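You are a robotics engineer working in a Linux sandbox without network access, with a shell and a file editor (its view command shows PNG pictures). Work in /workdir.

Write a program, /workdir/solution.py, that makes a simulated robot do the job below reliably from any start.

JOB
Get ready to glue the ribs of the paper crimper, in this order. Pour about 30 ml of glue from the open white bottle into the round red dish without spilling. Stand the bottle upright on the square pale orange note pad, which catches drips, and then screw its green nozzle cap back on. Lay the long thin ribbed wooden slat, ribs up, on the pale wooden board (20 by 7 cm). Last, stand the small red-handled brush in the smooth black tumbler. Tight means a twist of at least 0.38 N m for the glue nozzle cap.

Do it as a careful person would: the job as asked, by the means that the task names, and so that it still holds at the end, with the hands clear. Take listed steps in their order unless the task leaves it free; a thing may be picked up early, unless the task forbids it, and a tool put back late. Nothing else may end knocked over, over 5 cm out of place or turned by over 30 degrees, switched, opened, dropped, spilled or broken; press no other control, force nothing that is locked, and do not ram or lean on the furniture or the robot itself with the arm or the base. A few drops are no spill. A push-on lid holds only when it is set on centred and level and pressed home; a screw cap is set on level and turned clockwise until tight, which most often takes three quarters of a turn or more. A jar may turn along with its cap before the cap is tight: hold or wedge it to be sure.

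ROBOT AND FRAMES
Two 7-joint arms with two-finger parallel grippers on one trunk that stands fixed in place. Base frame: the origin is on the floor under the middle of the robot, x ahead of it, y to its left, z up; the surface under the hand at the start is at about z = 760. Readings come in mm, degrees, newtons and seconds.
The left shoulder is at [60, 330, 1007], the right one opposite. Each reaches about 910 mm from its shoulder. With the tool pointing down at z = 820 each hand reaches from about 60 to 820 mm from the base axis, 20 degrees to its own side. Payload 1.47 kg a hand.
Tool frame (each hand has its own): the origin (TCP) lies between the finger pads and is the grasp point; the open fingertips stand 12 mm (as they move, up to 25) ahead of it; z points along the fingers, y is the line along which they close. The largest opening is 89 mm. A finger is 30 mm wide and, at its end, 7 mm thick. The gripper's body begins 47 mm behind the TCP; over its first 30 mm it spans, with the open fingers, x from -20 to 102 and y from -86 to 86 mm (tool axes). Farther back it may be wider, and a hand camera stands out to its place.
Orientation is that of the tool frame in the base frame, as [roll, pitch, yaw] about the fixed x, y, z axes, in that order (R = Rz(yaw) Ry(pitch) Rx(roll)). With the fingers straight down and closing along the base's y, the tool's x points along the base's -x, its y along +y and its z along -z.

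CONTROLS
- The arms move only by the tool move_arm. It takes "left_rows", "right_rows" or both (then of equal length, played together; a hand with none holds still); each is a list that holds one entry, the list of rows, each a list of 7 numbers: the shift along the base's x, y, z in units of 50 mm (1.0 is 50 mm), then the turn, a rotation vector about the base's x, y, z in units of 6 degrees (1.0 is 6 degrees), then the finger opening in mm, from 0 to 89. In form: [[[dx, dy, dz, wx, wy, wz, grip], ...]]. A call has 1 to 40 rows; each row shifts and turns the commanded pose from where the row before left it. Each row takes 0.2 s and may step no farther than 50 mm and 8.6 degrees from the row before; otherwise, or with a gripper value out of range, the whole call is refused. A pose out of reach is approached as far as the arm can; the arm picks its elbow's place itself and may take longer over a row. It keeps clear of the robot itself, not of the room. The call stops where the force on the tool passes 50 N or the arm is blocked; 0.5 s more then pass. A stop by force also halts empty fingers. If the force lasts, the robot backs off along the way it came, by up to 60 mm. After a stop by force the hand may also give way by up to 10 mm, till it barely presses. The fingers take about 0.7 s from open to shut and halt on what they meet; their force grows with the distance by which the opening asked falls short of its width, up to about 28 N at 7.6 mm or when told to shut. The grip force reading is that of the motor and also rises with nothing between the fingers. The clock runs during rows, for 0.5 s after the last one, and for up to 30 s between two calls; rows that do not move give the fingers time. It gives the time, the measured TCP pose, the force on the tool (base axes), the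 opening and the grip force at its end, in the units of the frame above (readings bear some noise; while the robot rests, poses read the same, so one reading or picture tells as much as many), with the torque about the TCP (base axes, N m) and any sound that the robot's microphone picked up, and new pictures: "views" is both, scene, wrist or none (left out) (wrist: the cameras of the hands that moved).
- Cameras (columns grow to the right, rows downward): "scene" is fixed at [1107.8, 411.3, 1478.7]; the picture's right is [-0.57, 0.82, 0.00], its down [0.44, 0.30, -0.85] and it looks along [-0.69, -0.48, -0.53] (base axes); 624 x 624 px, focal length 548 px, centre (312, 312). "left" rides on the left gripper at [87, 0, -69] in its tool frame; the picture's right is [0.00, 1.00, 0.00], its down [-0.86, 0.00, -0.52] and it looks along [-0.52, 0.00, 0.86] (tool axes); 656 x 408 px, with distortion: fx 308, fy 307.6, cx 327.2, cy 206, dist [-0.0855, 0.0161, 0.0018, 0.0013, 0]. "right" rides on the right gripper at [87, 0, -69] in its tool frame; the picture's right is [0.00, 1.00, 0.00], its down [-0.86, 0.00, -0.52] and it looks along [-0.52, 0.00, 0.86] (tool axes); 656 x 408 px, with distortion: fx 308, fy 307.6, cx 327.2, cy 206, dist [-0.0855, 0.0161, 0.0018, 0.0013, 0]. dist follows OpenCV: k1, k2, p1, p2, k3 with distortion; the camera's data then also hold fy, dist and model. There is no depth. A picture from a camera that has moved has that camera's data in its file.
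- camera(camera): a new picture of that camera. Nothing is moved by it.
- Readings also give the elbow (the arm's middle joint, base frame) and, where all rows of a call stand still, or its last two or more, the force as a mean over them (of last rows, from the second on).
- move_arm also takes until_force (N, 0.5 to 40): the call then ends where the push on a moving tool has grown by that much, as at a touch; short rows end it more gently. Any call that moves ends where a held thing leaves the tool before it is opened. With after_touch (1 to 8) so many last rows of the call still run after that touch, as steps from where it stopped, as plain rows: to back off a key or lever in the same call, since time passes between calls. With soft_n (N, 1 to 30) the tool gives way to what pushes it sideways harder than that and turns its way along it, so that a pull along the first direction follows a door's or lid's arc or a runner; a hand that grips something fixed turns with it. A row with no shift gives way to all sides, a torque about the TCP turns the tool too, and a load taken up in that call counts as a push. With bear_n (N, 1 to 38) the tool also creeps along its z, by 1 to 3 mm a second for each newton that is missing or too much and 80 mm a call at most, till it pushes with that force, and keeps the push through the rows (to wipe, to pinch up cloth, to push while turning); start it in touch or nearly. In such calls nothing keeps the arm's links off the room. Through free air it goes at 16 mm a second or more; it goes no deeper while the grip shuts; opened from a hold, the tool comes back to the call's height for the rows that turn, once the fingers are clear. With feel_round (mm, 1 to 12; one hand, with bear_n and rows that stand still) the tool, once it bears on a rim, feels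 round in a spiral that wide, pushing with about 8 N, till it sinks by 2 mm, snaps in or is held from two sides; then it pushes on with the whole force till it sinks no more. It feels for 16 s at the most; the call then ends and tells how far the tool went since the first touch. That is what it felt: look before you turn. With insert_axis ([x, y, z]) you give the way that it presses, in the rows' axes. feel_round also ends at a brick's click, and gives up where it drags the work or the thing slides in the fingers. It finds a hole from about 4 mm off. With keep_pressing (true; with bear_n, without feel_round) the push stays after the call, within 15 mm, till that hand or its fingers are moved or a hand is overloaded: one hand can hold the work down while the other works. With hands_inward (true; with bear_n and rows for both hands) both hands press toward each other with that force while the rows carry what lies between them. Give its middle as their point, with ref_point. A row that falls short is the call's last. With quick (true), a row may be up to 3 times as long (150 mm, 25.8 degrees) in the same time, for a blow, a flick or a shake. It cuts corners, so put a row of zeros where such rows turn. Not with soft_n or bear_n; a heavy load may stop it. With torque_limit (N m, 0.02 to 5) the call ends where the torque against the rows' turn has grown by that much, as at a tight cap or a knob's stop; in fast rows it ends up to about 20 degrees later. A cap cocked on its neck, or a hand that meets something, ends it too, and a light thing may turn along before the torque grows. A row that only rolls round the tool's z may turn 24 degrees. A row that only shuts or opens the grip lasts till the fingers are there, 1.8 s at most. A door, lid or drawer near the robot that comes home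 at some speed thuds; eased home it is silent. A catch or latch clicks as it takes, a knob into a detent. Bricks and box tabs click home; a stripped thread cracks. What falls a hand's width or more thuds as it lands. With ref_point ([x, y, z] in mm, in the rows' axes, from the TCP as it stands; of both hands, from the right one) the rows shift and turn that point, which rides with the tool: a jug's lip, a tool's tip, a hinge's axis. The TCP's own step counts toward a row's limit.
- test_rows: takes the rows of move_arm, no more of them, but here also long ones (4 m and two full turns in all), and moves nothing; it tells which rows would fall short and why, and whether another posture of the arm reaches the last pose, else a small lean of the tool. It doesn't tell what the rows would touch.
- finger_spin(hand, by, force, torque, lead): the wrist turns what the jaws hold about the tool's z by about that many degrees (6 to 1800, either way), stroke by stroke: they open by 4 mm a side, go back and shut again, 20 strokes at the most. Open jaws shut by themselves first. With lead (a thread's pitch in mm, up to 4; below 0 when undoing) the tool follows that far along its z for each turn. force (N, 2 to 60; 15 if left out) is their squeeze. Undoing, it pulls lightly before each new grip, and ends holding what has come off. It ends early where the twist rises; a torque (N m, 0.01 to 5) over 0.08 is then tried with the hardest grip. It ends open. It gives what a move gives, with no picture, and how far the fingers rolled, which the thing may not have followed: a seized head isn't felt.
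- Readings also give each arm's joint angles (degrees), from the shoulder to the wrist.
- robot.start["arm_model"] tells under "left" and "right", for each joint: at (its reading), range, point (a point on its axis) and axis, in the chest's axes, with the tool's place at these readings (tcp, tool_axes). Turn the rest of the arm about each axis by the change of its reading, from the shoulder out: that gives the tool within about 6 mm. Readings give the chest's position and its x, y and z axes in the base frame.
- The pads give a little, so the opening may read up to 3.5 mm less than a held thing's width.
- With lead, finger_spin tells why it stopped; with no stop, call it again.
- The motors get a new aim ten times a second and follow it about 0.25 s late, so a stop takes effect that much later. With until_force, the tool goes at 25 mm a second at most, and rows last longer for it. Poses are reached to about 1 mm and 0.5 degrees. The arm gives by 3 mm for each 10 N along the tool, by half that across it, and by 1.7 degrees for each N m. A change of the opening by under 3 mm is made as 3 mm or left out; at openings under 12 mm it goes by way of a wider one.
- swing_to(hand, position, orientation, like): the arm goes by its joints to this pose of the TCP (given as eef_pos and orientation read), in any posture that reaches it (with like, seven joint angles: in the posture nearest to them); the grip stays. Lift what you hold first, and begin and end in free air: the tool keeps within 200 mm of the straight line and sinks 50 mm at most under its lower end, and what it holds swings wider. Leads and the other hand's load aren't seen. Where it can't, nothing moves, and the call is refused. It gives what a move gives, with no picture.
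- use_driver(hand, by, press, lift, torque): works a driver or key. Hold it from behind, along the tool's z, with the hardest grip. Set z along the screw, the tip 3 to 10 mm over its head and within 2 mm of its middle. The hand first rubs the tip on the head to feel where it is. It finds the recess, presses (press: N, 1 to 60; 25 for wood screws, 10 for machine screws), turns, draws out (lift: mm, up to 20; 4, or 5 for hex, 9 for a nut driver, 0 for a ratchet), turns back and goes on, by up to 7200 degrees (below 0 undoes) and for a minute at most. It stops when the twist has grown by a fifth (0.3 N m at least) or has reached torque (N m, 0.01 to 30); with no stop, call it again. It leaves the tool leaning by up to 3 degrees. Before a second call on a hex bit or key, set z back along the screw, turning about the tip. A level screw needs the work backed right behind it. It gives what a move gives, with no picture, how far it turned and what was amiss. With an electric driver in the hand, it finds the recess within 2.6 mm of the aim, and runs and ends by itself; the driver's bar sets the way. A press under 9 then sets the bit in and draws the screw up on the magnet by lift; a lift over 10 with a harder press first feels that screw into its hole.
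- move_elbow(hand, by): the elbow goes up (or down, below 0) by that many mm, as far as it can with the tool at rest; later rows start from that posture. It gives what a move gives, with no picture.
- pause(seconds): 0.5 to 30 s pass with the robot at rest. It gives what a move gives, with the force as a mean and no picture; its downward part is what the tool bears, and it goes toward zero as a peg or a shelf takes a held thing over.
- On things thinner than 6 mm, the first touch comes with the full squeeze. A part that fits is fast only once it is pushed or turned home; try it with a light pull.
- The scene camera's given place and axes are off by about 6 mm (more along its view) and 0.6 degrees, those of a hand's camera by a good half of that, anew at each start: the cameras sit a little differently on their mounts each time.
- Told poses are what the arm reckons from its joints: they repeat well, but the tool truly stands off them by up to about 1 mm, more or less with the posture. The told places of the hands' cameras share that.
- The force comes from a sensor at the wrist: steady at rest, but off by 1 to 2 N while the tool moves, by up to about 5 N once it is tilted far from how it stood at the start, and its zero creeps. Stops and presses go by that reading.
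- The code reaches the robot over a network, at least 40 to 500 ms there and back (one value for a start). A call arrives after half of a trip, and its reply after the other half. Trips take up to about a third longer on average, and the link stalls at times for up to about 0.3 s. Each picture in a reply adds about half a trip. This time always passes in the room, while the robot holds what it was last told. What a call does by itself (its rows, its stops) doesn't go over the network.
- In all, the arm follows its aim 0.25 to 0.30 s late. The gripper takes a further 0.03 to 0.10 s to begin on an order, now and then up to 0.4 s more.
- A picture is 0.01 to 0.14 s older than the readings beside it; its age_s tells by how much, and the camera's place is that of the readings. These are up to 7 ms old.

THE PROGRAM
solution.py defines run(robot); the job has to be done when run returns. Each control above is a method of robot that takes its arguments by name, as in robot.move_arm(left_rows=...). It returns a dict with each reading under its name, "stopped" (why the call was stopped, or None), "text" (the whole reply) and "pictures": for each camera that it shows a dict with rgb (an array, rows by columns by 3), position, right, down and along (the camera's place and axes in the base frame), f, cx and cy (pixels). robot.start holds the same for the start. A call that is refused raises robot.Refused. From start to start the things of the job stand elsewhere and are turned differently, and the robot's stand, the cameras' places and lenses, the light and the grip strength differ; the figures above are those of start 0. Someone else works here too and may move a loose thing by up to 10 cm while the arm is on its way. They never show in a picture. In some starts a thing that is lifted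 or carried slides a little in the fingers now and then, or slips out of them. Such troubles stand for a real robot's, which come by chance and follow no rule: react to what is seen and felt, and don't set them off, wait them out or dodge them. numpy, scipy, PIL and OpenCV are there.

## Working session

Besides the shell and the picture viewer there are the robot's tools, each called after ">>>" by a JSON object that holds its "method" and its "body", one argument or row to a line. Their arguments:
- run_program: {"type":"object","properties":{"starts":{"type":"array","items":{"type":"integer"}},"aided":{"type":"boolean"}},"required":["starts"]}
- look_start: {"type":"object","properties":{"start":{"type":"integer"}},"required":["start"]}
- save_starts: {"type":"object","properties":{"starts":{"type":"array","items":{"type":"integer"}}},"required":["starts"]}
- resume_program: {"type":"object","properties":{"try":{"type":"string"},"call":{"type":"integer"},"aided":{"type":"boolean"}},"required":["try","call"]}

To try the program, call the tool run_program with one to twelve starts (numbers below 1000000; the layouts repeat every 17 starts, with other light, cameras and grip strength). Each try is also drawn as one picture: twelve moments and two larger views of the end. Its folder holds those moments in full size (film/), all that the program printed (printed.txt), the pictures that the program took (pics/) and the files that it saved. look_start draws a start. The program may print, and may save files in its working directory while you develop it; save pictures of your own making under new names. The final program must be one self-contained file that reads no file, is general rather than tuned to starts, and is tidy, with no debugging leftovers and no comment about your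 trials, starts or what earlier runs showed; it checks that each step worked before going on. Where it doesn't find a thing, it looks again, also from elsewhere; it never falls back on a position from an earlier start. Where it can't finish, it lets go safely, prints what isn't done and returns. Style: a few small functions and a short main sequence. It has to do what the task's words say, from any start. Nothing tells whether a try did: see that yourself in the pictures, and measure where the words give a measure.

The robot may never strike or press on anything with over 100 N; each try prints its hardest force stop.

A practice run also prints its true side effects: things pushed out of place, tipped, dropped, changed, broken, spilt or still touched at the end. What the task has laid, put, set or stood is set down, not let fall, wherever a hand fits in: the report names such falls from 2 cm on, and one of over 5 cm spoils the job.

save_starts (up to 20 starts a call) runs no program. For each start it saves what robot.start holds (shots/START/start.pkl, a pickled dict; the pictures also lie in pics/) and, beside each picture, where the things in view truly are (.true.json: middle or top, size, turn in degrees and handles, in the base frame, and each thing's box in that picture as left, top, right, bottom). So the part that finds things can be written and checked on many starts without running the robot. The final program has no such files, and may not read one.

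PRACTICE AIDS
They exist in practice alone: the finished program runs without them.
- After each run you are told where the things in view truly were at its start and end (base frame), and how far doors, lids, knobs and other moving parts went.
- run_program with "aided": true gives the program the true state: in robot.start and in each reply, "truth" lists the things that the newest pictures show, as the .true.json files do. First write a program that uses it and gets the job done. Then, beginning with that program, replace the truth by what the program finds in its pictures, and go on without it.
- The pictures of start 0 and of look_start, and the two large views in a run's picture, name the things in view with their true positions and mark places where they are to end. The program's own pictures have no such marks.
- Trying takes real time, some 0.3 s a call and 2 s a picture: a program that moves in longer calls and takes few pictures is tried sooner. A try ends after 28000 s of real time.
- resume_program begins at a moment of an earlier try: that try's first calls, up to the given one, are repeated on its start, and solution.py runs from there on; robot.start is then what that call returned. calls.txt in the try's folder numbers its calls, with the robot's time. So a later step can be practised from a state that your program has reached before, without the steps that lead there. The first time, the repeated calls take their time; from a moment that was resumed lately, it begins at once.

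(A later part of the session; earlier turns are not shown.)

```bash
cd /workdir && ls && cat b.sh && wc -l src/* && cat src/a_geometry.py src/b_planner.py
```

```text
__pycache__
b.sh
build.sh
dev
my
old
pics
runs
shots
solution.py
src
start0
#!/bin/bash
cd /workdir; ./build.sh a_geometry b_planner c_vision d_bot e_routes f_steps "$@"
  111 src/a_geometry.py
  180 src/b_planner.py
  300 src/c_vision.py
  122 src/d_bot.py
   21 src/dev_log.py
  138 src/e_routes.py
  463 src/f_steps.py
   25 src/x3.py
    2 src/x4.py
   14 src/x5.py
   68 src/z_dev.py
 1444 total
"""Gets ready to glue the crimper's ribs: pours glue, caps the bottle, lays out the slat, stands up the brush.

Lengths are in mm and angles in degrees. A thing's frame has its origin under its middle, x along it and z up.
"""
from collections import namedtuple
from contextlib import suppress

import cv2
import numpy as np
from scipy import ndimage
from scipy.spatial.transform import Rotation

TABLE = 760.0
HOVER = TABLE + 250
HANDS = ("left", "right")
OPEN = 89.0
AHEAD, LEFT, UP = np.eye(3)
RANDOM = np.random.default_rng(0)


class Trouble(Exception):
    """A step did not go as planned and has to be begun again."""


def require(condition, complaint):
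    if not condition:
        raise Trouble(complaint)


# ---------------------------------------------------------------- geometry

def column(value):
    return np.asarray(value, float)[..., None]


def length(vector):
    return np.linalg.norm(vector, axis=-1)


def level(heading):
    """The horizontal unit vector with this heading."""
    angle = np.radians(heading)
    return np.stack([np.cos(angle), np.sin(angle), 0 * angle], -1)


def bearing(vector):
    return np.degrees(np.arctan2(vector[..., 1], vector[..., 0]))


def wrap(angle, period=360):
    return (angle + period / 2) % period - period / 2


def upright(yaw):
    return np.stack([level(yaw), level(yaw + 90), 0 * level(yaw) + UP], -1)


def attitude(heading, pitch):
    """Tool axes that point along heading, pitched down, and close horizontally; the camera is above or ahead."""
    ahead, angle = level(heading), column(np.radians(pitch))
    z = np.cos(angle) * ahead - np.sin(angle) * UP
    x = np.sin(angle) * ahead + np.cos(angle) * UP
    return np.stack([x, np.cross(z, x), z], -1)


def turned(axes, vector):
    return np.einsum("...ij,...j->...i", axes, vector)


def turn_between(first, second):
    return Rotation.from_matrix(second @ np.swapaxes(first, -1, -2)).as_rotvec(degrees=True)


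def turn_matrix(vector):
    return Rotation.from_rotvec(vector, degrees=True).as_matrix()


class Pose(namedtuple("Pose", "position axes")):
    """A place and the axes there, or many of them at once. outer @ inner takes a pose out of the frame of outer."""

    def __matmul__(self, inner):
        return Pose(self.position + turned(self.axes, inner.position), self.axes @ inner.axes)

    def inverse(self):
        axes = np.swapaxes(self.axes, -1, -2)
        return Pose(-turned(axes, self.position), axes)

    def place(self, points):
        return self.position[..., None, :] + points @ np.swapaxes(self.axes, -1, -2)

    def raised(self, height):
        return Pose(self.position + column(height) * UP, self.axes)

    def at(self, z):
        return self.raised(z - self.position[..., 2])

    def back(self, distance):
        return Pose(self.position - distance * self.axes[..., 2], self.axes)

    def facing(self, yaw):
        return Pose(self.position, upright(yaw))

    @property
    def yaw(self):
        return bearing(self.axes[..., 1]) - 90

    @property
    def heading(self):
        """Of a tool: the heading of its attitude."""
        return self.yaw + 180


# ---------------------------------------------------------------- arm model and planning

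FINGER_BALLS = [(0, 4, 8, 14), (0, 6, -16, 15)]
LINK_BALLS = [(0, 22, -45, 15), (0, 26, -70, 16)]
BODY_BALLS = [(0, 27, -68, 24), (0, -27, -68, 24), (0, 18, -105, 35), (0, -18, -105, 35), (0, 0, -145, 48),
              (-38, 0, -90, 20), (-38, 0, -108, 20), (93, 0, -79, 21), (72, 0, -112, 16), (55, 0, -140, 16),
              (0, 0, -190, 43), (0, 0, -228, 42), (0, 0, -265, 42)]
FINGERS = 2 * len(FINGER_BALLS)
SLAT_BALLS = np.linspace((-135, 0, 2, 11), (135, 0, 2, 11), 10)
LOAD_BALLS = {"bottle": np.array([(0, 0, 26, 29), (0, 0, 66, 29), (0, 0, 111, 16)]), "cap": np.array([(0, 0, 15, 16)]),
              "slat": SLAT_BALLS, "upturned slat": SLAT_BALLS, "brush": np.linspace((-78, 0, 5, 10), (72, 0, 5, 10), 6)}
POSTS = {"bottle": [(29, 90), (15, 158)], "cap": [(15, 46)], "dish": [(45, 46)], "tumbler": [(37, 125)]}
TRUNK = [(-50, 0, 50, 2000), (60, 330, 70, 1000), (60, -330, 70, 1000)]
STRETCH = 647

Route = namedtuple("Route", "take carry leave grasp dislike", defaults=([], [], None, 0))
Route.__doc__ = "Tool poses before, with and after a load, the tool's pose in the load's frame, and an extra cost."
Plan = namedtuple("Plan", "cost hand choice first last")


def other_hand(hand):
    return HANDS[hand == "left"]


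def tool_balls(opening):
    """Spheres (x, y, z, radius) that cover the gripper, in the tool frame; the fingers come first."""
    jaws = [(x, side * (y + opening / 2), z, r) for x, y, z, r in FINGER_BALLS + LINK_BALLS for side in (1, -1)]
    return np.array(jaws + BODY_BALLS)


class Arm:
    """The kinematics of one arm, for many sets of joint angles at once."""

    def __init__(self, start, hand):
        model, chest = start["arm_model"][hand], np.array(start["chest position"])
        self.sign = 1 if hand == "left" else -1
        self.zero, self.limits = np.array(model["at"]), np.array(model["range"])
        self.points, self.axes = np.array(model["point"]) + chest, np.array(model["axis"])
        self.tcp, self.tool = np.array(model["tcp"]) + chest, np.array(model["tool_axes"]).T

    def forward(self, joints):
        """The tool's pose, and a point and the direction of each joint's axis."""
        turn, shift, points, axes = np.tile(np.eye(3), (len(joints), 1, 1)), 0, [], []
        for angle, point, axis in zip((joints - self.zero).T, self.points, self.axes):
            points.append(turn @ point + shift)
            axes.append(turn @ axis)
            turn = turn @ turn_matrix(column(angle) * axis / length(axis))
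            shift = points[-1] - turn @ point
        return Pose(turn @ self.tcp + shift, turn @ self.tool), np.stack(points, 1), np.stack(axes, 1)

    def follow(self, joints, goal, steps):
        """Moves the joints to a pose with the least motion, as the robot does; gives them and the miss."""
        for _ in range(steps):
            tool, points, hinges = self.forward(joints)
            miss = np.hstack([goal.position - tool.position, 150 * np.cross(tool.axes, goal.axes, axis=1).sum(2)])
            rates = np.concatenate([np.cross(hinges, tool.position[:, None] - points), 300 * hinges], 2)
            pull = np.linalg.solve(rates.transpose(0, 2, 1) @ rates + 20 * np.eye(6), miss[..., None])
            step = np.degrees(rates @ pull)[..., 0]
            joints = joints + step / np.maximum(1, abs(step).max(1, keepdims=True) / 40)
        return joints, length(miss) + 1000 * (np.einsum("nij,nij->n", tool.axes, goal.axes) < 2)

    def hull(self, joints, opening):
        """Centres and radii of spheres that cover the gripper and the arm, and the stretch of the arm."""
        tool, points, hinges = self.forward(joints)
        shoulder, elbow, wrist = points[:, 1], points[:, 3], points[:, 5]
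        upper, knee, fore, side = (self.sign * hinges[:, i] for i in (2, 3, 4, 5))
        links = [(wrist, 48), (wrist + 65 * side, 46), (wrist + 65 * side + 60 * fore, 42),
                 (wrist + 40 * side + 120 * fore, 45), (wrist + 180 * fore, 46), (wrist + 240 * fore, 48),
                 (wrist + 300 * fore, 52), (elbow, 55), (elbow + 65 * knee, 50), (shoulder - 200 * upper, 58),
                 (shoulder - 120 * upper, 62)]
        balls = tool_balls(opening)
        centres = np.concatenate([tool.place(balls[:, :3]), np.stack([centre for centre, _ in links], 1)], 1)
        return centres, np.r_[balls[:, 3], [radius for _, radius in links]], length(wrist - shoulder)


def post_gap(centres, posts):
    """The distance of points from upright cylinders (x, y, radius, top)."""
    gap = np.full(centres.shape[:-1], 999.0)
    for x, y, radius, top in posts:
        out, over = np.hypot(centres[..., 0] - x, centres[..., 1] - y) - radius, centres[..., 2] - top
        gap = np.minimum(gap, np.hypot(out.clip(0), over.clip(0)) + np.maximum(out, over).clip(None, 0))
    return gap


def ball_gap(centres, radii, others, other_radii):
    squares = (centres ** 2).sum(-1)[..., None] + (others ** 2).sum(-1)[..., None, :]
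    apart = np.sqrt((squares - 2 * centres @ np.swapaxes(others, -1, -2)).clip(0))
    return (apart - radii[:, None] - other_radii).min((-1, -2))


def lack(margin, wanted):
    """A cost that is 0 with the wanted margin and 1 with none."""
    return (1 - margin / wanted).clip(0) ** 2


class Planner:
    """Searches for the posture and the free choices with which an arm can follow a route and keep clear."""

    def __init__(self, bot, hand, opening=OPEN, handled=None, into=None, room=40, beside=None):
        self.arm, self.now, self.opening, self.clutter = bot.arms[hand], bot.joints(hand), opening, bot.clutter
        self.other, self.room, self.load = bot.hull(other_hand(hand), beside), room, LOAD_BALLS.get(handled)
        self.posts = bot.posts(name for name in POSTS if name not in (handled, into))
        self.touched = bot.posts([into])

    def strain(self, joints, load=None):
        """How badly postures lack room: 0 is ample, from 10 on something touches."""
        centres, radii, stretch = self.arm.hull(joints, self.opening)
        body, body_radii, tool = centres[:, FINGERS:], radii[FINGERS:], slice(0, len(radii) - 11)
        solid = (post_gap(centres, self.posts) - radii).min(1)
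        solid = np.minimum(solid, (post_gap(centres[:, :-4], TRUNK) - radii[:-4]).min(1) - 10)
        solid = np.minimum(solid, (body[..., 2] - body_radii).min(1) - TABLE)
        solid = np.minimum(solid, ball_gap(centres[:, tool], radii[tool], centres[:, -6:], radii[-6:]))
        loose = (self.clutter(centres) - radii).min(1)
        if load is not None:
            solid = np.minimum(solid, (post_gap(load, self.posts) - self.load[:, 3]).min(1))
            loose = np.minimum(loose, (self.clutter(load) - self.load[:, 3]).min(1))
        near = (post_gap(body, self.touched) - body_radii).min(1) + 8
        spare = np.minimum(joints - self.arm.limits[:, 0], self.arm.limits[:, 1] - joints).min(1)
        hard = (lack(solid, 30) + lack(near, 15) + lack(ball_gap(centres, radii, *self.other), self.room)
                + lack(spare - 3, 15) + lack(STRETCH - stretch, 25))
        return 10 * hard + np.minimum(4 * lack(loose, 25), 8 - loose.clip(None, 0) / 50)

    def swing(self, joints, goal):
        """The cost of swinging to a pose in the postures nearest to these, and the joints there."""
        joints, miss = self.arm.follow(joints, goal, 22)
        joints = wrap(joints - self.arm.limits.mean(1)) + self.arm.limits.mean(1)
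        cost = np.where(miss < 1, self.strain(joints), 99)
        for share in np.linspace(0.15, 0.85, 6):
            alive = cost < 10
            between = self.now + share * (joints[alive] - self.now)
            cost[alive] = np.maximum(cost[alive], self.strain(between).clip(0, 20) / 4)
        return cost, joints

    def play(self, route, joints, swing):
        """The cost of each variant of a route, and the joints at its beginning and end."""
        def spread(pose):
            return Pose(np.broadcast_to(pose.position, (len(joints), 3)), np.broadcast_to(pose.axes, (len(joints), 3, 3)))

        poses = [spread(pose) for pose in route.take + route.carry + route.leave]
        cost, first = self.swing(joints, poses[0]) if swing else (np.zeros(len(joints)), joints)
        joints, here = first.copy(), self.arm.forward(first)[0]
        for leg, goal in enumerate(poses):
            shift, turn = goal.position - here.position, turn_between(here.axes, goal.axes)
            steps = 0 if swing and not leg else int(max(length(shift).max() / 70, length(turn).max() / 15)) + 1
            for share in np.linspace(0, 1, steps + 1)[1:]:
                i = np.flatnonzero(cost < 10)
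                if not len(i):
                    break
                tool = Pose(here.position + share * shift, turn_matrix(share * turn) @ here.axes)
                after, miss = self.arm.follow(joints[i], Pose(tool.position[i], tool.axes[i]), 3)
                loaded = 0 <= leg - len(route.take) < len(route.carry)
                load = (tool @ route.grasp.inverse()).place(self.load[:, :3])[i] if loaded else None
                haste = abs(after - joints[i]).max(1) / (8 + (length(shift[i]) / 5 + length(turn[i])) / steps)
                cost[i] = np.maximum(cost[i], self.strain(after, load) + (miss / 2) ** 2 + 3 * (haste - 1).clip(0) ** 2)
                joints[i] = after
            here = goal
        return np.where(cost < 10, cost + abs(first - self.now).sum(1) / 1000 + route.dislike, np.inf), first, joints

    def search(self, route, options, swing, count):
        """Tries choices at random, then varies the best of them; gives those that work, the best first."""
        choice = {name: RANDOM.choice(values, count) for name, values in options.items()}
        seeds = RANDOM.uniform(*self.arm.limits.T, (count, 7)) * [0.7, 0.5, 0.7, 1, 1, 1, 1]
        seeds[:count // 8 if swing else count] = self.now
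        found = []
        for _ in range(3 if swing else 1):
            cost, first, last = self.play(route(**choice), seeds, swing)
            found += [(cost[i], {name: values[i] for name, values in choice.items()}, first[i], last[i])
                      for i in np.argsort(cost)[:12] if cost[i] < np.inf]
            found.sort(key=lambda entry: entry[0])
            if found and found[0][0] < 0.6:
                break
            if found:
                count, parents = 300, [found[i] for i in RANDOM.integers(min(len(found), 12), size=300)]
                seeds = np.array([parent[2] for parent in parents]) + RANDOM.normal(0, 12, (count, 7))
            choice = {name: RANDOM.choice(values, count) for name, values in options.items()}
            for name in choice if found else ():
                choice[name] = np.where(RANDOM.random(count) < 0.3, choice[name], [parent[1][name] for parent in parents])
        return found
```

```bash
cd /workdir && cat src/c_vision.py
```

```text
# ---------------------------------------------------------------- seeing

FEATURES = ("green", "red", "black", "white", "orange", "pale", "brown")
MARGIN = 30
AREA = ((210, 830), (-470, 470))


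def ramp(value, start, end):
    return ((value - start) / (end - start)).clip(0, 1)


def tones(rgb, blur):
    """Brightness, redness and blueness on a log scale, so that their contrasts do not depend on the light."""
    r, g, b = cv2.split(np.log(cv2.GaussianBlur(rgb, (0, 0), blur) + 12))
    return (r + g + b) / 3, r - g, b - g


def features(rgb, blur):
    """For each of the FEATURES a picture in which 1 is a clear contrast, and one of where the colour fits."""
    light, red, blue = tones(rgb, blur)
    return [(2.5 * ramp(red, 0.1, -0.4) * ramp(blue, 0.1, -0.1) * ramp(light, 2.9, 3.2), 1),
            (2.5 * ramp(red, 0.15, 0.7), 1),
            (3 * ramp(light, 5.0, 3.2) * ramp(abs(red), 0.5, 0.25), 1),
            (3 * blue + 2 * light - 8 * red, ramp(blue, -0.75, -0.55) * ramp(abs(red), 0.32, 0.22) * ramp(light, 4.2, 4.6)),
            (7 * (light + blue), ramp(abs(red - 0.26), 0.16, 0.1) * ramp(abs(blue + 0.42), 0.25, 0.15) * ramp(light, 4.2, 4.6)),
            (7 * (light + blue), ramp(abs(red - 0.11), 0.14, 0.1) * ramp(abs(blue + 0.45), 0.25, 0.15) * ramp(light, 4.2, 4.6)),
            (12 * red - 3 * light, ramp(abs(red - 0.22), 0.17, 0.1) * ramp(abs(blue + 0.58), 0.3, 0.18) * ramp(light, 4.2, 4.5))]


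def fingertip(opening):
    return 25.5 - 13.5 * (opening / OPEN) ** 2.5


class View:
    """An undistorted picture and its camera. What the fingers hide, and all beyond the frame, reads as NaN."""

    def __init__(self, picture, position, tool=None, opening=OPEN):
        height, width = picture["rgb"].shape[:2]
        lens = np.array([[picture["f"], 0, picture["cx"]], [0, picture.get("fy", picture["f"]), picture["cy"]], [0, 0, 1]])
        wider = lens + [[0, 0, MARGIN], [0, 0, MARGIN], [0, 0, 0]]
        maps = cv2.initUndistortRectifyMap(lens, np.array(picture.get("dist", [0.0] * 5)), None, wider,
                                           (width + 2 * MARGIN, height + 2 * MARGIN), cv2.CV_32FC1)
        self.rgb = cv2.remap(picture["rgb"].astype(np.float32), *maps, cv2.INTER_LINEAR, borderMode=cv2.BORDER_REPLICATE)
        self.position, self.focal = np.array(position), picture["f"]
        self.matrix = wider @ np.array([picture[axis] for axis in ("right", "down", "along")])
        hidden = ((maps[0] < 0) | (maps[0] > width - 1) | (maps[1] < 0) | (maps[1] > height - 1)).astype(np.uint8)
        for side in (1, -1) if tool else ():
            tip = fingertip(opening) + 1
            corners = np.array([(x, side * (opening / 2 + y), tip + z) for x in (-16, 16)
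                                for y, z in ((0, 0), (9, 0), (0, -70), (17, -33), (60, -80))])
            outline = self.project(tool.place(corners))
            cv2.fillConvexPoly(hidden, cv2.convexHull(outline.astype(np.int32)), 1)
        hidden[[0, -1]] = 1
        self.veil, self.stacks = np.where(hidden, np.nan, 0).astype(np.float32), {}

    def project(self, points):
        rays = (points - self.position) @ self.matrix.T
        return (rays[..., :2] / rays[..., 2:].clip(1e-3)).clip(-5000, 5000).astype(np.float32)

    def read(self, image, points):
        """What an image of this view shows at the points (rows by columns by 3)."""
        return cv2.remap(image + self.veil, self.project(points), None, cv2.INTER_LINEAR, borderValue=np.nan)

    def contrasts(self, model, positions, axes, spread):
        """For each pose and edge of a model, from -1 to 1, how clearly the edge shows; NaN where it is hidden."""
        blur = 0.7 if spread < 2.5 else 1.8
        if blur not in self.stacks:
            layers = [(image + self.veil, np.broadcast_to(np.float32(fits), image.shape)) for image, fits in features(self.rgb, blur)]
            self.stacks[blur] = [np.vstack(images) for images in zip(*layers)]
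        eyes = turned(np.swapaxes(axes, -1, -2), self.position - positions)
        front, back = (eyes @ normal.T > (model.point * normal).sum(1) for normal in (model.front, model.back))
        shown = np.flatnonzero((front != back).any(0))
        if not len(shown):
            return np.zeros((len(positions), 0))
        part, rows = Model(*(field[shown] for field in model)), len(self.veil)
        cameras = np.concatenate([self.matrix @ axes, ((positions - self.position) @ self.matrix.T)[..., None]], 2)

        def read(stack, offset):
            points = np.c_[part.point + column(offset) * part.outward, np.ones(len(shown))].astype(np.float32)
            u, v, depth = (cameras[:, i].astype(np.float32) @ points.T for i in range(3))
            depth = depth.clip(1e-3)
            v = (v / depth).clip(0, rows - 1) + np.float32(part.feature * rows)
            return cv2.remap(self.stacks[blur][stack], (u / depth).clip(-2, 5000), v, cv2.INTER_LINEAR, borderValue=np.nan)

        inward, outward = np.minimum(part.room, spread + 1.2 * length(eyes).mean() / self.focal).T
        contrast = np.tanh(read(0, -inward) - read(0, outward))
        return np.where((front != back)[:, shown], np.minimum(contrast, 1.2 * read(1, -inward) - 0.2), np.nan)


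# ---------------------------------------------------------------- models

Model = namedtuple("Model", "point outward front back room feature")
Model.__doc__ = """Points on edges. One shows where just one of its two faces (front, back: their normals) is
turned to the camera. Its feature is then higher inside than outside, within the room that it has on either side."""


def edges(feature, point, outward, front=UP, back=0 * UP, room=(9, 9)):
    point = np.reshape(point, (-1, 3)).astype(float)
    vectors = [np.broadcast_to(vector, point.shape) for vector in (outward, front, back)]
    return Model(point, *vectors, np.tile(room, (len(point), 1)), np.full(len(point), FEATURES.index(feature)))


def join(*models):
    return Model(*(np.concatenate(parts) for parts in zip(*models)))


def line(feature, start, end, count, outward, **how):
    return edges(feature, np.linspace(start, end, count), outward, **how)


def oval(reach, z, count=24, offset=0):
    """Points round an ellipse with these half axes, and its normals."""
    around = level((np.arange(count) + offset) * 360 / count)
    a, b = np.broadcast_to(reach, 2)
    normals = around * [b, a, 0]
    return around * [a, b, 0] + z * UP, normals / column(length(normals))


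def box(a, b, z):
    """Points round a rectangle with these half sides, and its normals."""
    sides = [(level(turn), level(turn + 90), *((a, b) if turn % 180 == 0 else (b, a))) for turn in (0, 90, 180, 270)]
    places = [(far * normal + along * across + z * UP, normal) for normal, across, far, half in sides
              for along in np.linspace(3 - half, half - 3, int(half / 12) + 7)]
    return tuple(np.array(places).transpose(1, 0, 2))


def crease(feature, section, below, above, **how):
    """The outline where two faces meet all round; below and above are the elevations of their normals."""
    points, normals = section
    front, back = (np.cos(angle) * normals + np.sin(angle) * UP for angle in np.radians([below, above]))
    return edges(feature, points, normals, front, back, **how)


def flanks(feature, reaches, heights, **how):
    """The outline at the sides of a round body whose half axes change evenly between two heights."""
    parts = []
    for share in np.linspace(0.2, 0.8, 2 + int(np.ptp(heights) / 30)):
        reach, z = (np.multiply(pair[0], 1 - share) + np.multiply(pair[1], share) for pair in (reaches, heights))
        slope = (np.mean(reaches[0]) - np.mean(reaches[1])) / np.ptp(heights)
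        parts.append(edges(feature, *oval(reach, z), *(oval(reach, z, offset=half)[1] + slope * UP for half in (-0.5, 0.5)), **how))
    return join(*parts)


def drum(feature, radius, low, high, **how):
    return join(crease(feature, oval(radius, low), -90, 0, **how), crease(feature, oval(radius, high), 0, 90, **how),
                flanks(feature, (radius, radius), (low, high), **how))


def mirrored(feature, start, end, count, outward=(0, 1, 0), **how):
    """A straight edge and its mirror image at the other side of y = 0."""
    return join(*(line(feature, flip * start, flip * end, count, flip * outward, **how) for flip in np.array([[1, 1, 1], [1, -1, 1]])))


def border(feature, section, outward):
    """The near half of a line round a body, at which its colour ends."""
    return edges(feature, section[0], outward, section[1] - 0.3 * UP, room=(6, 9))


def hoop(feature, outer, inner, low, high):
    """A flat ring round a neck that hides its far part."""
    points, normals = oval(outer, (low + high) / 2)
    how = {"front": normals + UP, "room": ((outer - inner) / 2, 9)}
    rise = (high - low) / 2 * UP
    return join(edges(feature, points - rise / 2, normals - 0.3 * UP, **how), edges(feature, points * [inner / outer, inner / outer, 1] + rise / 2, 0.3 * UP - normals, **how))


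BODY = (29, 20)
RING = hoop("green", 15.2, 11.5, 108, 110.5)
MODELS = {
    "bottle": join(RING, border("green", oval(BODY, 54), -UP), border("green", oval(BODY, 69), UP),
                   crease("white", oval(BODY, 2), -90, 0), crease("white", oval(BODY, 77), 0, 20),
                   flanks("white", (BODY, BODY), (0, 53)), flanks("white", (BODY, (17.5, 12)), (74, 106))),
    "cap": join(drum("green", 14.5, 0, 15.5), flanks("green", (4.3, 1.3), (26, 46), room=(2, 9)), border("green", oval(1.3, 46, 6), UP)),
    "dish": join(crease("red", oval(42, 1), -90, 0), flanks("red", (41, 45.5), (0, 46)), edges("white", *oval(42.5, 46.5)),
                 edges("red", *oval(45.5, 46), room=(1.5, 9))),
    "pad": edges("orange", *box(38, 38, 10)),
    "tumbler": join(crease("black", oval(36.3, 125, 36), 0, 90), flanks("black", (34, 36.3), (50, 125))),
    "board": edges("pale", *box(100, 30, 12)),
    "slat": join(mirrored("brown", (-120, 7.8, 4), (120, 7.8, 4), 16, room=(1.5, 9)),
                 mirrored("brown", (-112, 1.5, 4), (112, 1.5, 4), 8, room=(1.5, 1.7)),
                 mirrored("brown", (-105, 4.8, 4), (105, 4.8, 4), 10, (0, -1, 0), room=(1.5, 1.7)),
                 *(line("brown", (end * 124, -6.3, 4), (end * 124, 6.3, 4), 3, (end, 0, 0)) for end in (1, -1))),
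    "upturned slat": edges("pale", *box(146, 10, 5)),
    "brush": join(mirrored("red", (-78, 2.9, 4), (-40, 4.8, 5), 4, room=(3, 9)), mirrored("red", (-28, 5, 5), (28, 4.3, 5), 5, room=(3, 9)),
                  *(line("red", (x, -1.5, 6), (x, 1.5, 6), 3, (np.sign(x), 0, 0)) for x in (-82, 33)),
                  *(line("white", (x, -4, 8), (x, 4, 8), 3, (np.sign(x - 47), 0, 0)) for x in (33, 61))),
}
YAWS = {"bottle": (180, 45), "pad": (90, 10), "board": (180, 6), "slat": (180, 4), "upturned slat": (180, 4), "brush": (360, 8)}
RIM = join(edges("white", *oval(42.5, 46.5, 72), room=(1.5, 1.5)), edges("red", *oval(45.5, 46, 72), room=(1.2, 9)))
FINGER_MODEL = join(*(mirrored("black", start, end, 8, outward, front=[1, 0, 0], room=(2, 9)) for start, end, outward in (
    ((15, 45.5, 9.7), (15, 50.5, 9.7), (0.7, 0, 0.7)), ((12.5, 44.4, 9.7), (-11.5, 44.4, 9.7), (0, -0.7, 0.7)),
    ((-14.6, 44.4, 7), (-14.6, 44.4, -17), (-0.7, -0.7, 0)), ((15, 51.4, 8), (15, 51.4, -5), (0.7, 0.7, 0)))))


# ---------------------------------------------------------------- fitting

Fit = namedtuple("Fit", "pose score count")
DOUBT = 20


def match(views, model, positions, axes, spread):
    """How well a model shows at each of these poses (1 is perfect, 0 not at all), and by how many points."""
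    total, count = np.zeros(len(positions)), np.zeros(len(positions))
    for view in views:
        off_centre = abs(view.project(positions) - np.divide(view.veil.shape[::-1], 2))
        near = np.flatnonzero((off_centre < (450, 320)).all(1) | (len(positions) < 999))
        for i in np.array_split(near, len(near) // 2000 + 1) if len(near) else ():
            contrasts = view.contrasts(model, positions[i], axes[i], spread)
            total[i] += np.nansum(contrasts, 1)
            count[i] += np.isfinite(contrasts).sum(1)
    return total / (count + DOUBT), count


def refine(views, model, pose, reach, rounds=9, count=160):
    """The best pose near this one; reach is how far to look, in shifts along and turns about the model's axes."""
    def poses(steps):
        return pose @ Pose(steps[:, :3], turn_matrix(steps[:, 3:]))

    reach, cloud = np.array(reach, float), RANDOM.normal(0, 0.5, (5 * count, 6))
    for spread in np.geomspace(np.clip(reach[:3].max() / 2, 1, 4), 0.3, rounds):
        score = match(views, model, *poses(cloud * reach), spread)[0] - 0.01 * (cloud ** 2).sum(1)
        best = cloud[np.argsort(-score)[:12]]
        cloud = best[RANDOM.integers(6, size=count)] + RANDOM.normal(0, 0.2, (count, 12)) @ (best - best.mean(0))
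        cloud += RANDOM.normal(0, 0.01, cloud.shape)
    positions, axes = poses(best[:5].mean(0, keepdims=True) * reach)
    return Fit(Pose(positions[0], axes[0]), *(value[0] for value in match(views, model, positions, axes, 0.8)))


def polish(views, model, pose, turn):
    """Cameras disagree by a few mm, so each view gets a fit of its own, and these are pooled."""
    fits = [refine([view], model, pose, (4, 4, 0, 0, 0, turn), 6) for view in views]
    evidence = np.array([fit.score * (fit.count + DOUBT) for fit in fits])
    weights, count = evidence.clip(0.01) ** 2, sum(fit.count for fit in fits)
    position = np.average([fit.pose.position for fit in fits], 0, weights)
    axes = Rotation.from_matrix([fit.pose.axes for fit in fits]).mean(weights).as_matrix()
    return Fit(Pose(position, axes), evidence.sum() / (count + DOUBT), count)


def find(views, name, area=AREA, z=TABLE):
    """The best fit of a thing that stands or lies in its usual way within an area."""
    model, (period, step) = MODELS[name], YAWS.get(name, (0, 0))
    bold = Model(*(field[model.room[:, 1] > 4] for field in model))
    grids = np.meshgrid(np.arange(*area[0], 7.0), np.arange(*area[1], 7.0), [z], np.arange(0, period, step) if step else [0])
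    guesses = np.stack(grids, -1).reshape(-1, 4)
    for part, spread, keep in ((Model(*(field[::3] for field in bold)), 4, 6000), (bold, 4, 1000), (model, 2, 1000)):
        guesses = guesses + RANDOM.uniform(-0.5, 0.5, guesses.shape) * [7, 7, 0, step]
        score = match(views, part, guesses[:, :3], upright(guesses[:, 3]), spread)[0]
        best = guesses[np.argsort(-score)[:min(keep, len(score) // 10)]]
        guesses = np.repeat(best, 8, 0)
    fits = []
    while len(best) and len(fits) < 4:
        fit = refine(views, model, Pose(best[0, :3], upright(best[0, 3])), (np.ptp(model.point[:, 0]) / 8 + 4, 8, 0, 0, 0, step))
        fits.append(polish(views, model, fit.pose, step / 3) if len(views) > 1 else fit)
        same = (abs((best[:, :3] - fit.pose.position) @ fit.pose.axes) < model.point.max(0) + 5).all(1)
        best = best[1:][~(same & (level(best[:, 3]) @ fit.pose.axes[:, 0] > 0.9 if period > 180 else same))[1:]]
    return max(fits, key=lambda fit: fit.score)


DISH_RADIUS, DISH_FLOOR, PUDDLE_DEPTH = 38.0, 9.3, 5.0


def glue_amount(view, dish):
    """The ml of glue in the dish, by its bright edge, which first spreads over the floor and then climbs the wall."""
    way = np.arange(6, DISH_RADIUS + 16, 0.2)
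    radius, depth = np.minimum(way, DISH_RADIUS), PUDDLE_DEPTH + (way - DISH_RADIUS).clip(0)
    around = level(bearing(dish.position - view.position) + np.r_[-50:-13, 14:51])
    shore = dish.position + column(DISH_FLOOR + depth) * UP + radius[:, None] * around[:, None]
    light = view.read(tones(view.rgb, 0.7)[0], shore)
    drop = np.nan_to_num(light[:, :-10] - light[:, 10:])
    edge, strength = np.argmax(drop, 1) + 5, drop.max(1)
    return np.median(np.where(strength > 0.1, np.pi * radius[edge] ** 2 * depth[edge] / 1000, 0))


# ---------------------------------------------------------------- other things on the table

CELL, CORNER, CELLS = 7.0, np.array([120.0, -700.0, TABLE]), (120, 200, 30)


def clutter_distance(views, posts):
    """A function that gives the distance of points from things that stand up from the table, save the posts.

    A place is taken if no view sees bare table through it, and two see something where another sees table."""
    places = CORNER + CELL * np.stack(np.indices(CELLS), -1)
    strange = []
    for view in views:
        light, red, blue = tones(view.rgb, 1.2)
        wood, glare = (abs(red - 0.16) < 0.19) & (blue < -0.2) & (light > 4.0), (light > 5.35) & (abs(red) < 0.15)
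        strange.append(np.float32(~wood & ~glare))
    bare = ndimage.binary_erosion(np.any([view.read(image, places[:, :, 0]) == 0 for view, image in zip(views, strange)], 0))
    taken = np.zeros(CELLS, bool)
    for k in range(3, 22):
        seen = np.array([view.read(image, places[:, :, k]) for view, image in zip(views, strange)])
        grounds = [view.position + (places[:, :, k] - view.position) / (1 - k * CELL / (view.position[2] - TABLE)) for view in views]
        behind = np.array([ndimage.map_coordinates(bare, ((ground - CORNER) / CELL)[..., :2].transpose(2, 0, 1), order=0) for ground in grounds])
        possible = ~(seen < 0.5).any(0) & (seen > 0.5).any(0) & (post_gap(places[:, :, 0], posts) > 25)
        sure = ndimage.binary_opening(possible & (((seen > 0.5) & behind).sum(0) >= 2), np.ones((2, 2)))
        taken[:, :, :k + 1] |= ndimage.binary_dilation(sure, np.ones((3, 3)), 16, possible)[..., None]
    field = CELL * (ndimage.distance_transform_edt(~taken) - 0.5) if taken.any() else np.full(CELLS, 999.0)
    return lambda points: ndimage.map_coordinates(field, np.moveaxis((points - CORNER) / CELL, -1, 0), order=1, cval=999.0)
```

```bash
cd /workdir && cat src/d_bot.py src/e_routes.py
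```

```text
# ---------------------------------------------------------------- driving the robot

Held = namedtuple("Held", "hand grasp")


class Things(dict):
    def __missing__(self, name):
        raise Trouble(f"the {name} was not found")


class Bot:
    """The robot with its newest readings, and what it knows of the things and of the job."""

    def __init__(self, robot):
        self.robot, self.reading = robot, dict(robot.start)
        self.arms = {hand: Arm(robot.start, hand) for hand in HANDS}
        self.grip, self.mounts = {hand: OPEN for hand in HANDS}, {hand: [] for hand in HANDS}
        self.things, self.held, self.placed = Things(), {}, set()
        self.glue, self.cap_turn, self.tight = 0.0, 0.0, False
        self.clutter = lambda points: np.full(points.shape[:-1], 999.0)

    def call(self, control, **arguments):
        try:
            self.reading.update(getattr(self.robot, control)(**arguments))
        except self.robot.Refused as refusal:
            raise Trouble(f"{control} was refused: {refusal}") from refusal
        require(not self.lost(), f"the {' and the '.join(self.lost())} slipped out of the fingers")

    def lost(self):
        return [name for name, held in self.held.items() if self.width(held.hand) < 8]

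    def pose(self, hand):
        axes = Rotation.from_euler("xyz", self.reading[hand + "_orientation"], degrees=True).as_matrix()
        return Pose(np.array(self.reading[hand + "_eef_pos"], float), axes)

    def joints(self, hand):
        return np.array(self.reading[hand + "_joint angles"], float)

    def width(self, hand):
        return self.reading[hand + "_width"]

    def load(self, hand):
        return next((name for name, held in self.held.items() if held.hand == hand), None)

    def where(self, name):
        if name not in self.held:
            return self.things[name]
        return self.pose(self.held[name].hand) @ self.held[name].grasp.inverse()

    def posts(self, names):
        standing = [(self.things[name].position, POSTS[name]) for name in names if name in self.things and name not in self.held]
        return [(x, y, radius, z + height) for (x, y, z), posts in standing for radius, height in posts if z < TABLE + 50]

    def hull(self, hand, joints=None):
        """Centres and radii of spheres that cover an arm and its load, or only the arm at other joint angles."""
        joints, name = (self.joints(hand), self.load(hand)) if joints is None else (joints, None)
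        (centres,), radii, _ = self.arms[hand].hull(joints[None], self.width(hand))
        if name is None:
            return centres, radii
        return np.r_[centres, self.where(name).place(LOAD_BALLS[name][:, :3])], np.r_[radii, LOAD_BALLS[name][:, 3]]

    def is_at(self, hand, goal, slack):
        miss = goal.inverse() @ self.pose(hand)
        return length(miss.position) < slack and length(turn_between(np.eye(3), miss.axes)) < slack / 2

    def play(self, hand, poses, step=40, turn=8, **options):
        """Moves along straight legs through these poses; tells why it was stopped, if it was."""
        rows = []
        for start, end in zip([self.pose(hand), *poses], poses):
            shift, spin = end.position - start.position, turn_between(start.axes, end.axes)
            count = int(max(length(shift) / step, length(spin) / turn)) + 1
            rows += [[*(shift / count / 50).tolist(), *(spin / count / 6).tolist(), float(self.grip[hand])]] * count
        for first in range(0, len(rows), 40):
            self.call("move_arm", **{hand + "_rows": [rows[first:first + 40]]}, **options)
            if self.reading["stopped"]:
                return self.reading["stopped"]
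        return ""

    def move(self, hand, *poses, **pace):
        """Moves through free air. Rows count from the last aim, which a press leaves off, so a miss is made up once."""
        stop = self.play(hand, poses, **pace)
        if not (stop or self.is_at(hand, poses[-1], 3)) and length(self.reading[hand + "_contact_force"]) < 8:
            stop = self.play(hand, poses[-1:], **pace)
        require(self.is_at(hand, poses[-1], 8), f"the {hand} hand did not arrive {stop}".strip())

    def jaws(self, hand, opening):
        self.grip[hand] = opening
        self.call("move_arm", **{hand + "_rows": [[[0, 0, 0, 0, 0, 0, float(opening)]]]})

    def view(self, hand):
        """A new picture. The first ones also tell, by the open fingers in them, where the camera truly sits."""
        self.call("camera", camera=hand)
        picture, tool = self.reading["pictures"][hand], self.pose(hand)
        if len(self.mounts[hand]) < 3:
            told = View(picture, picture["position"])
            fingers = refine([told], FINGER_MODEL, tool, (6, 6, 6, 0, 0, 0), 12).pose
            self.mounts[hand].append((told.position - fingers.position) @ tool.axes)
        position = tool.position + tool.axes @ np.median(self.mounts[hand], 0)
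        return View(picture, position) if self.load(hand) else View(picture, position, tool, self.width(hand))

    def plans(self, hands, route, options, swing=True, count=600, **how):
        """The ways to follow a route with one of these hands, the best first."""
        found = [Plan(cost, hand, *rest) for hand in hands for cost, *rest in Planner(self, hand, **how).search(route, options, swing, count)]
        require(found, "no way was found that is in reach and clear")
        return sorted(found, key=lambda plan: plan.cost)

    def begin(self, route, plans):
        """Swings to the beginning of a route by the first of the plans that the robot accepts, and gives that plan."""
        for plan in plans[:8]:
            start = route(**plan.choice).take[0]
            angles = Rotation.from_matrix(start.axes).as_euler("xyz", degrees=True)
            with suppress(Trouble):
                self.call("swing_to", hand=plan.hand, position=start.position.tolist(), orientation=angles.tolist(),
                          like=plan.first.tolist())
                require(length(self.pose(plan.hand).position - start.position) < 10, "the swing was cut short")
                return plan
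        raise Trouble("the arm cannot swing there")

    def swing(self, hands, route, options, **how):
        return self.begin(route, self.plans(hands, route, options, **how))


# ---------------------------------------------------------------- routes
# Each gives a function from free choices (numbers, or arrays of them) to a Route, and the values of those choices.

HEADINGS = np.arange(-180, 180, 10)
CAMERA = Pose(np.array([87.0, 0, -69]), turn_matrix(-31 * LEFT))
BOTTLE_HEIGHTS, BOTTLE_REACH = [0, 72, 108, 109, 126], [29, 29, 13, 15, 11.5]
NECK_TOP, CAP_SEAT = 126, 114
PAD_TOP, BOARD_TOP, TUMBLER_FLOOR, BRUSH_END = 10, 12, 5, 82.5
SAFE_TILT = 55
APPROACH = 100


def approach(pose, back=APPROACH):
    """The poses that lead from high above, and then along the fingers, to a grasp."""
    before = pose.back(back)
    return [Pose(before.position.clip((0, -999, HOVER), (620, 999, 9999)), pose.axes), before, pose]


def hold_of(bot, name, grasp):
    """Where a thing is, and the tool's pose in its frame: this one, unless it is held already."""
    return bot.where(name), bot.held[name].grasp if name in bot.held else grasp


def transfer(bot, name, grasp, height, path, back, dislike):
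    """Takes a thing unless it is held, lifts it, carries it along a path and leaves it at the end."""
    source, grasp = hold_of(bot, name, grasp)
    carry = [pose @ grasp for pose in [source.at(TABLE + height)] + path]
    return Route([] if name in bot.held else approach(source @ grasp), carry, approach(carry[-1], back)[1::-1], grasp, dislike)


def pouring(dish, heading, tilt, skew):
    """The pose of the bottle with its lip over the dish's middle, as low as the dish's rim and the table allow."""
    heights = np.arange(NECK_TOP + 1)
    bulge = np.interp(heights, BOTTLE_HEIGHTS, BOTTLE_REACH) - BOTTLE_REACH[-1]
    sine, cosine = np.sin(np.radians(tilt)), np.cos(np.radians(tilt))
    behind, below = (NECK_TOP - heights) * sine - bulge * cosine, (NECK_TOP - heights) * cosine + bulge * sine
    lip = Pose(np.max(np.clip(109 - behind, 25, 58) + below) * UP, turn_matrix(tilt * LEFT))
    return dish.facing(heading) @ lip @ Pose(-np.array([BOTTLE_REACH[-1], 0, NECK_TOP]), upright(-skew))


def bottle_route(bot, by_dish):
    """Takes the bottle across its flat sides, and carries it to the pad, straight or by way of the dish."""
    def route(side, skew, pitch, spout, stand):
        source, grasp = hold_of(bot, "bottle", Pose(56 * UP, attitude(side + skew, pitch)))
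        goal, path, heading = bot.things["pad"].raised(PAD_TOP).facing(stand - grasp.heading), [], (source @ grasp).heading
        if by_dish:
            path = [pouring(bot.things["dish"], spout, tilt, grasp.heading) for tilt in (0, SAFE_TILT, SAFE_TILT, 80, 105)]
            path[:2] = path[0].at(TABLE + 150), path[1].raised(40)
            path += path[2::-1]
        turns = abs(wrap(spout - heading)) + abs(wrap(stand - spout)) if by_dish else abs(wrap(stand - heading))
        return transfer(bot, "bottle", grasp, 150, path + [goal.at(TABLE + 150), goal], 70,
                        (skew / 20) ** 2 + abs(pitch - 25) / 30 + turns / 600)
    return route, {"side": [0, 180], "skew": np.arange(-30, 31, 5), "pitch": [20, 25, 30, 35], "spout": HEADINGS, "stand": HEADINGS}


def hold_route(bot, sides=(0, 180)):
    """Holds the standing bottle low and by the fingertips, which leaves room above it for the other hand."""
    def route(side, skew, pitch):
        bottle, grasp = bot.things["bottle"], Pose(np.array([-10, 0, 52]), attitude(0 * pitch, pitch))
        return Route(approach(bottle.facing(bottle.yaw + side + skew) @ grasp), dislike=(skew / 12) ** 2 + abs(pitch - 15) / 3)
    return route, {"side": sides, "skew": np.arange(-30, 31, 5), "pitch": [12, 15, 18]}


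CAP_GRASP = Pose(26.5 * UP, attitude(0, 90))


def cap_route(bot):
    def route(heading):
        return transfer(bot, "cap", Pose(0 * UP, upright(heading)) @ CAP_GRASP, 200, [], 0, 0)
    return route, {"heading": HEADINGS}


def screw_route(bot, hold):
    """Comes down on the neck and makes a stroke, with the camera away from the holding hand's or straight over it."""
    def route(side):
        seat, heading = bot.things["bottle"].raised(CAP_SEAT), hold.heading + side
        return Route(approach(seat.facing(heading + 45) @ CAP_GRASP) + [seat.facing(heading - 45) @ CAP_GRASP])
    return route, {"side": [0, 180]}


SLAT_CHOICES = {"side": [0, 180], "along": np.arange(-80, 81, 10), "lean": [0, 0, 0, -3, 3, -6, 6, -12, 12], "end": [0, 180],
                "height": [30, 60, 100, 150, 190]}


def slat_grasp(side, along, lean):
    """The fingertips reach to the table and pinch the slat's edges."""
    return Pose(column(along) * AHEAD + 24.5 * UP, attitude(side, 90 + lean))


def slat_route(bot):
    def route(side, along, lean, end, height, slide):
        board = bot.things["board"]
        goal = board.facing(board.yaw + end) @ Pose(column(slide) * AHEAD + BOARD_TOP * UP, np.eye(3))
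        return transfer(bot, "slat", slat_grasp(side, along, lean), height, [goal.at(TABLE + height), goal], 40,
                        (along / 60) ** 2 + abs(lean) / 3 + (slide / 15) ** 2 + height / 100)
    return route, {**SLAT_CHOICES, "slide": [0, 0, 0, -10, 10, -20, 20]}


def offer_route(bot):
    """Takes the upturned slat and holds it level across the robot's front."""
    def route(side, along, lean, end, height, out):
        goal = Pose(column(out) * AHEAD + HOVER * UP, upright(90 + end))
        return transfer(bot, "upturned slat", slat_grasp(side, along, lean), height, [goal], 40, (along / 25) ** 2 + abs(lean) / 3)
    return route, {**SLAT_CHOICES, "out": [400, 450, 500]}


def roll_route(bot, hand):
    """Comes to the offered slat's end, with the fingers over and under it, rolls half a turn and leaves."""
    end = Pose(bot.where("upturned slat").raised(2.5).position, attitude(-90 * bot.arms[hand].sign, 0)).back(130)

    def route(way):
        rolls = [end @ Pose(0 * UP, upright(way * angle)) for angle in (90, 0, -90)]
        return Route(approach(rolls[0]) + rolls[1:] + [rolls[2].back(APPROACH)])
    return route, {"way": [1, -1]}


def brush_route(bot):
    """Takes the brush by its metal band and stands it up with the bristles on top."""
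    def route(side, lean, heading):
        grasp = Pose(np.array([47, 0, 5]), attitude(side, 90 + np.where(side, -lean, lean))).back(20)
        goal = Pose(bot.things["tumbler"].position + (TUMBLER_FLOOR + BRUSH_END) * UP, attitude(heading, 0))
        goal = goal @ Pose(-5 * UP, np.eye(3))
        return transfer(bot, "brush", grasp, 260, [goal.raised(150), goal], 50, abs(lean - 10) / 20)
    return route, {"side": [0, 180], "lean": [0, 5, 10, 15, 20, 25], "heading": HEADINGS}


def lookout_route(bot, hand, point):
    """Points a camera at a place, with a line of sight past the other arm and the tall things."""
    centres, radii = bot.hull(other_hand(hand))

    def route(heading, pitch, distance):
        eye = Pose(point, attitude(heading, pitch)).back(column(distance))
        sight = eye.place(np.linspace(0, distance - 90, 12, axis=-1)[..., None] * UP)
        gap = np.minimum(ball_gap(sight, np.zeros(12), centres, radii), post_gap(sight, bot.posts(POSTS)).min(-1))
        return Route([eye @ CAMERA.inverse()], dislike=6 * lack(gap.clip(-20), 45) + distance / 400)
    return route, {"heading": HEADINGS, "pitch": [40, 50, 60], "distance": [330, 400, 470, 540, 610]}
```

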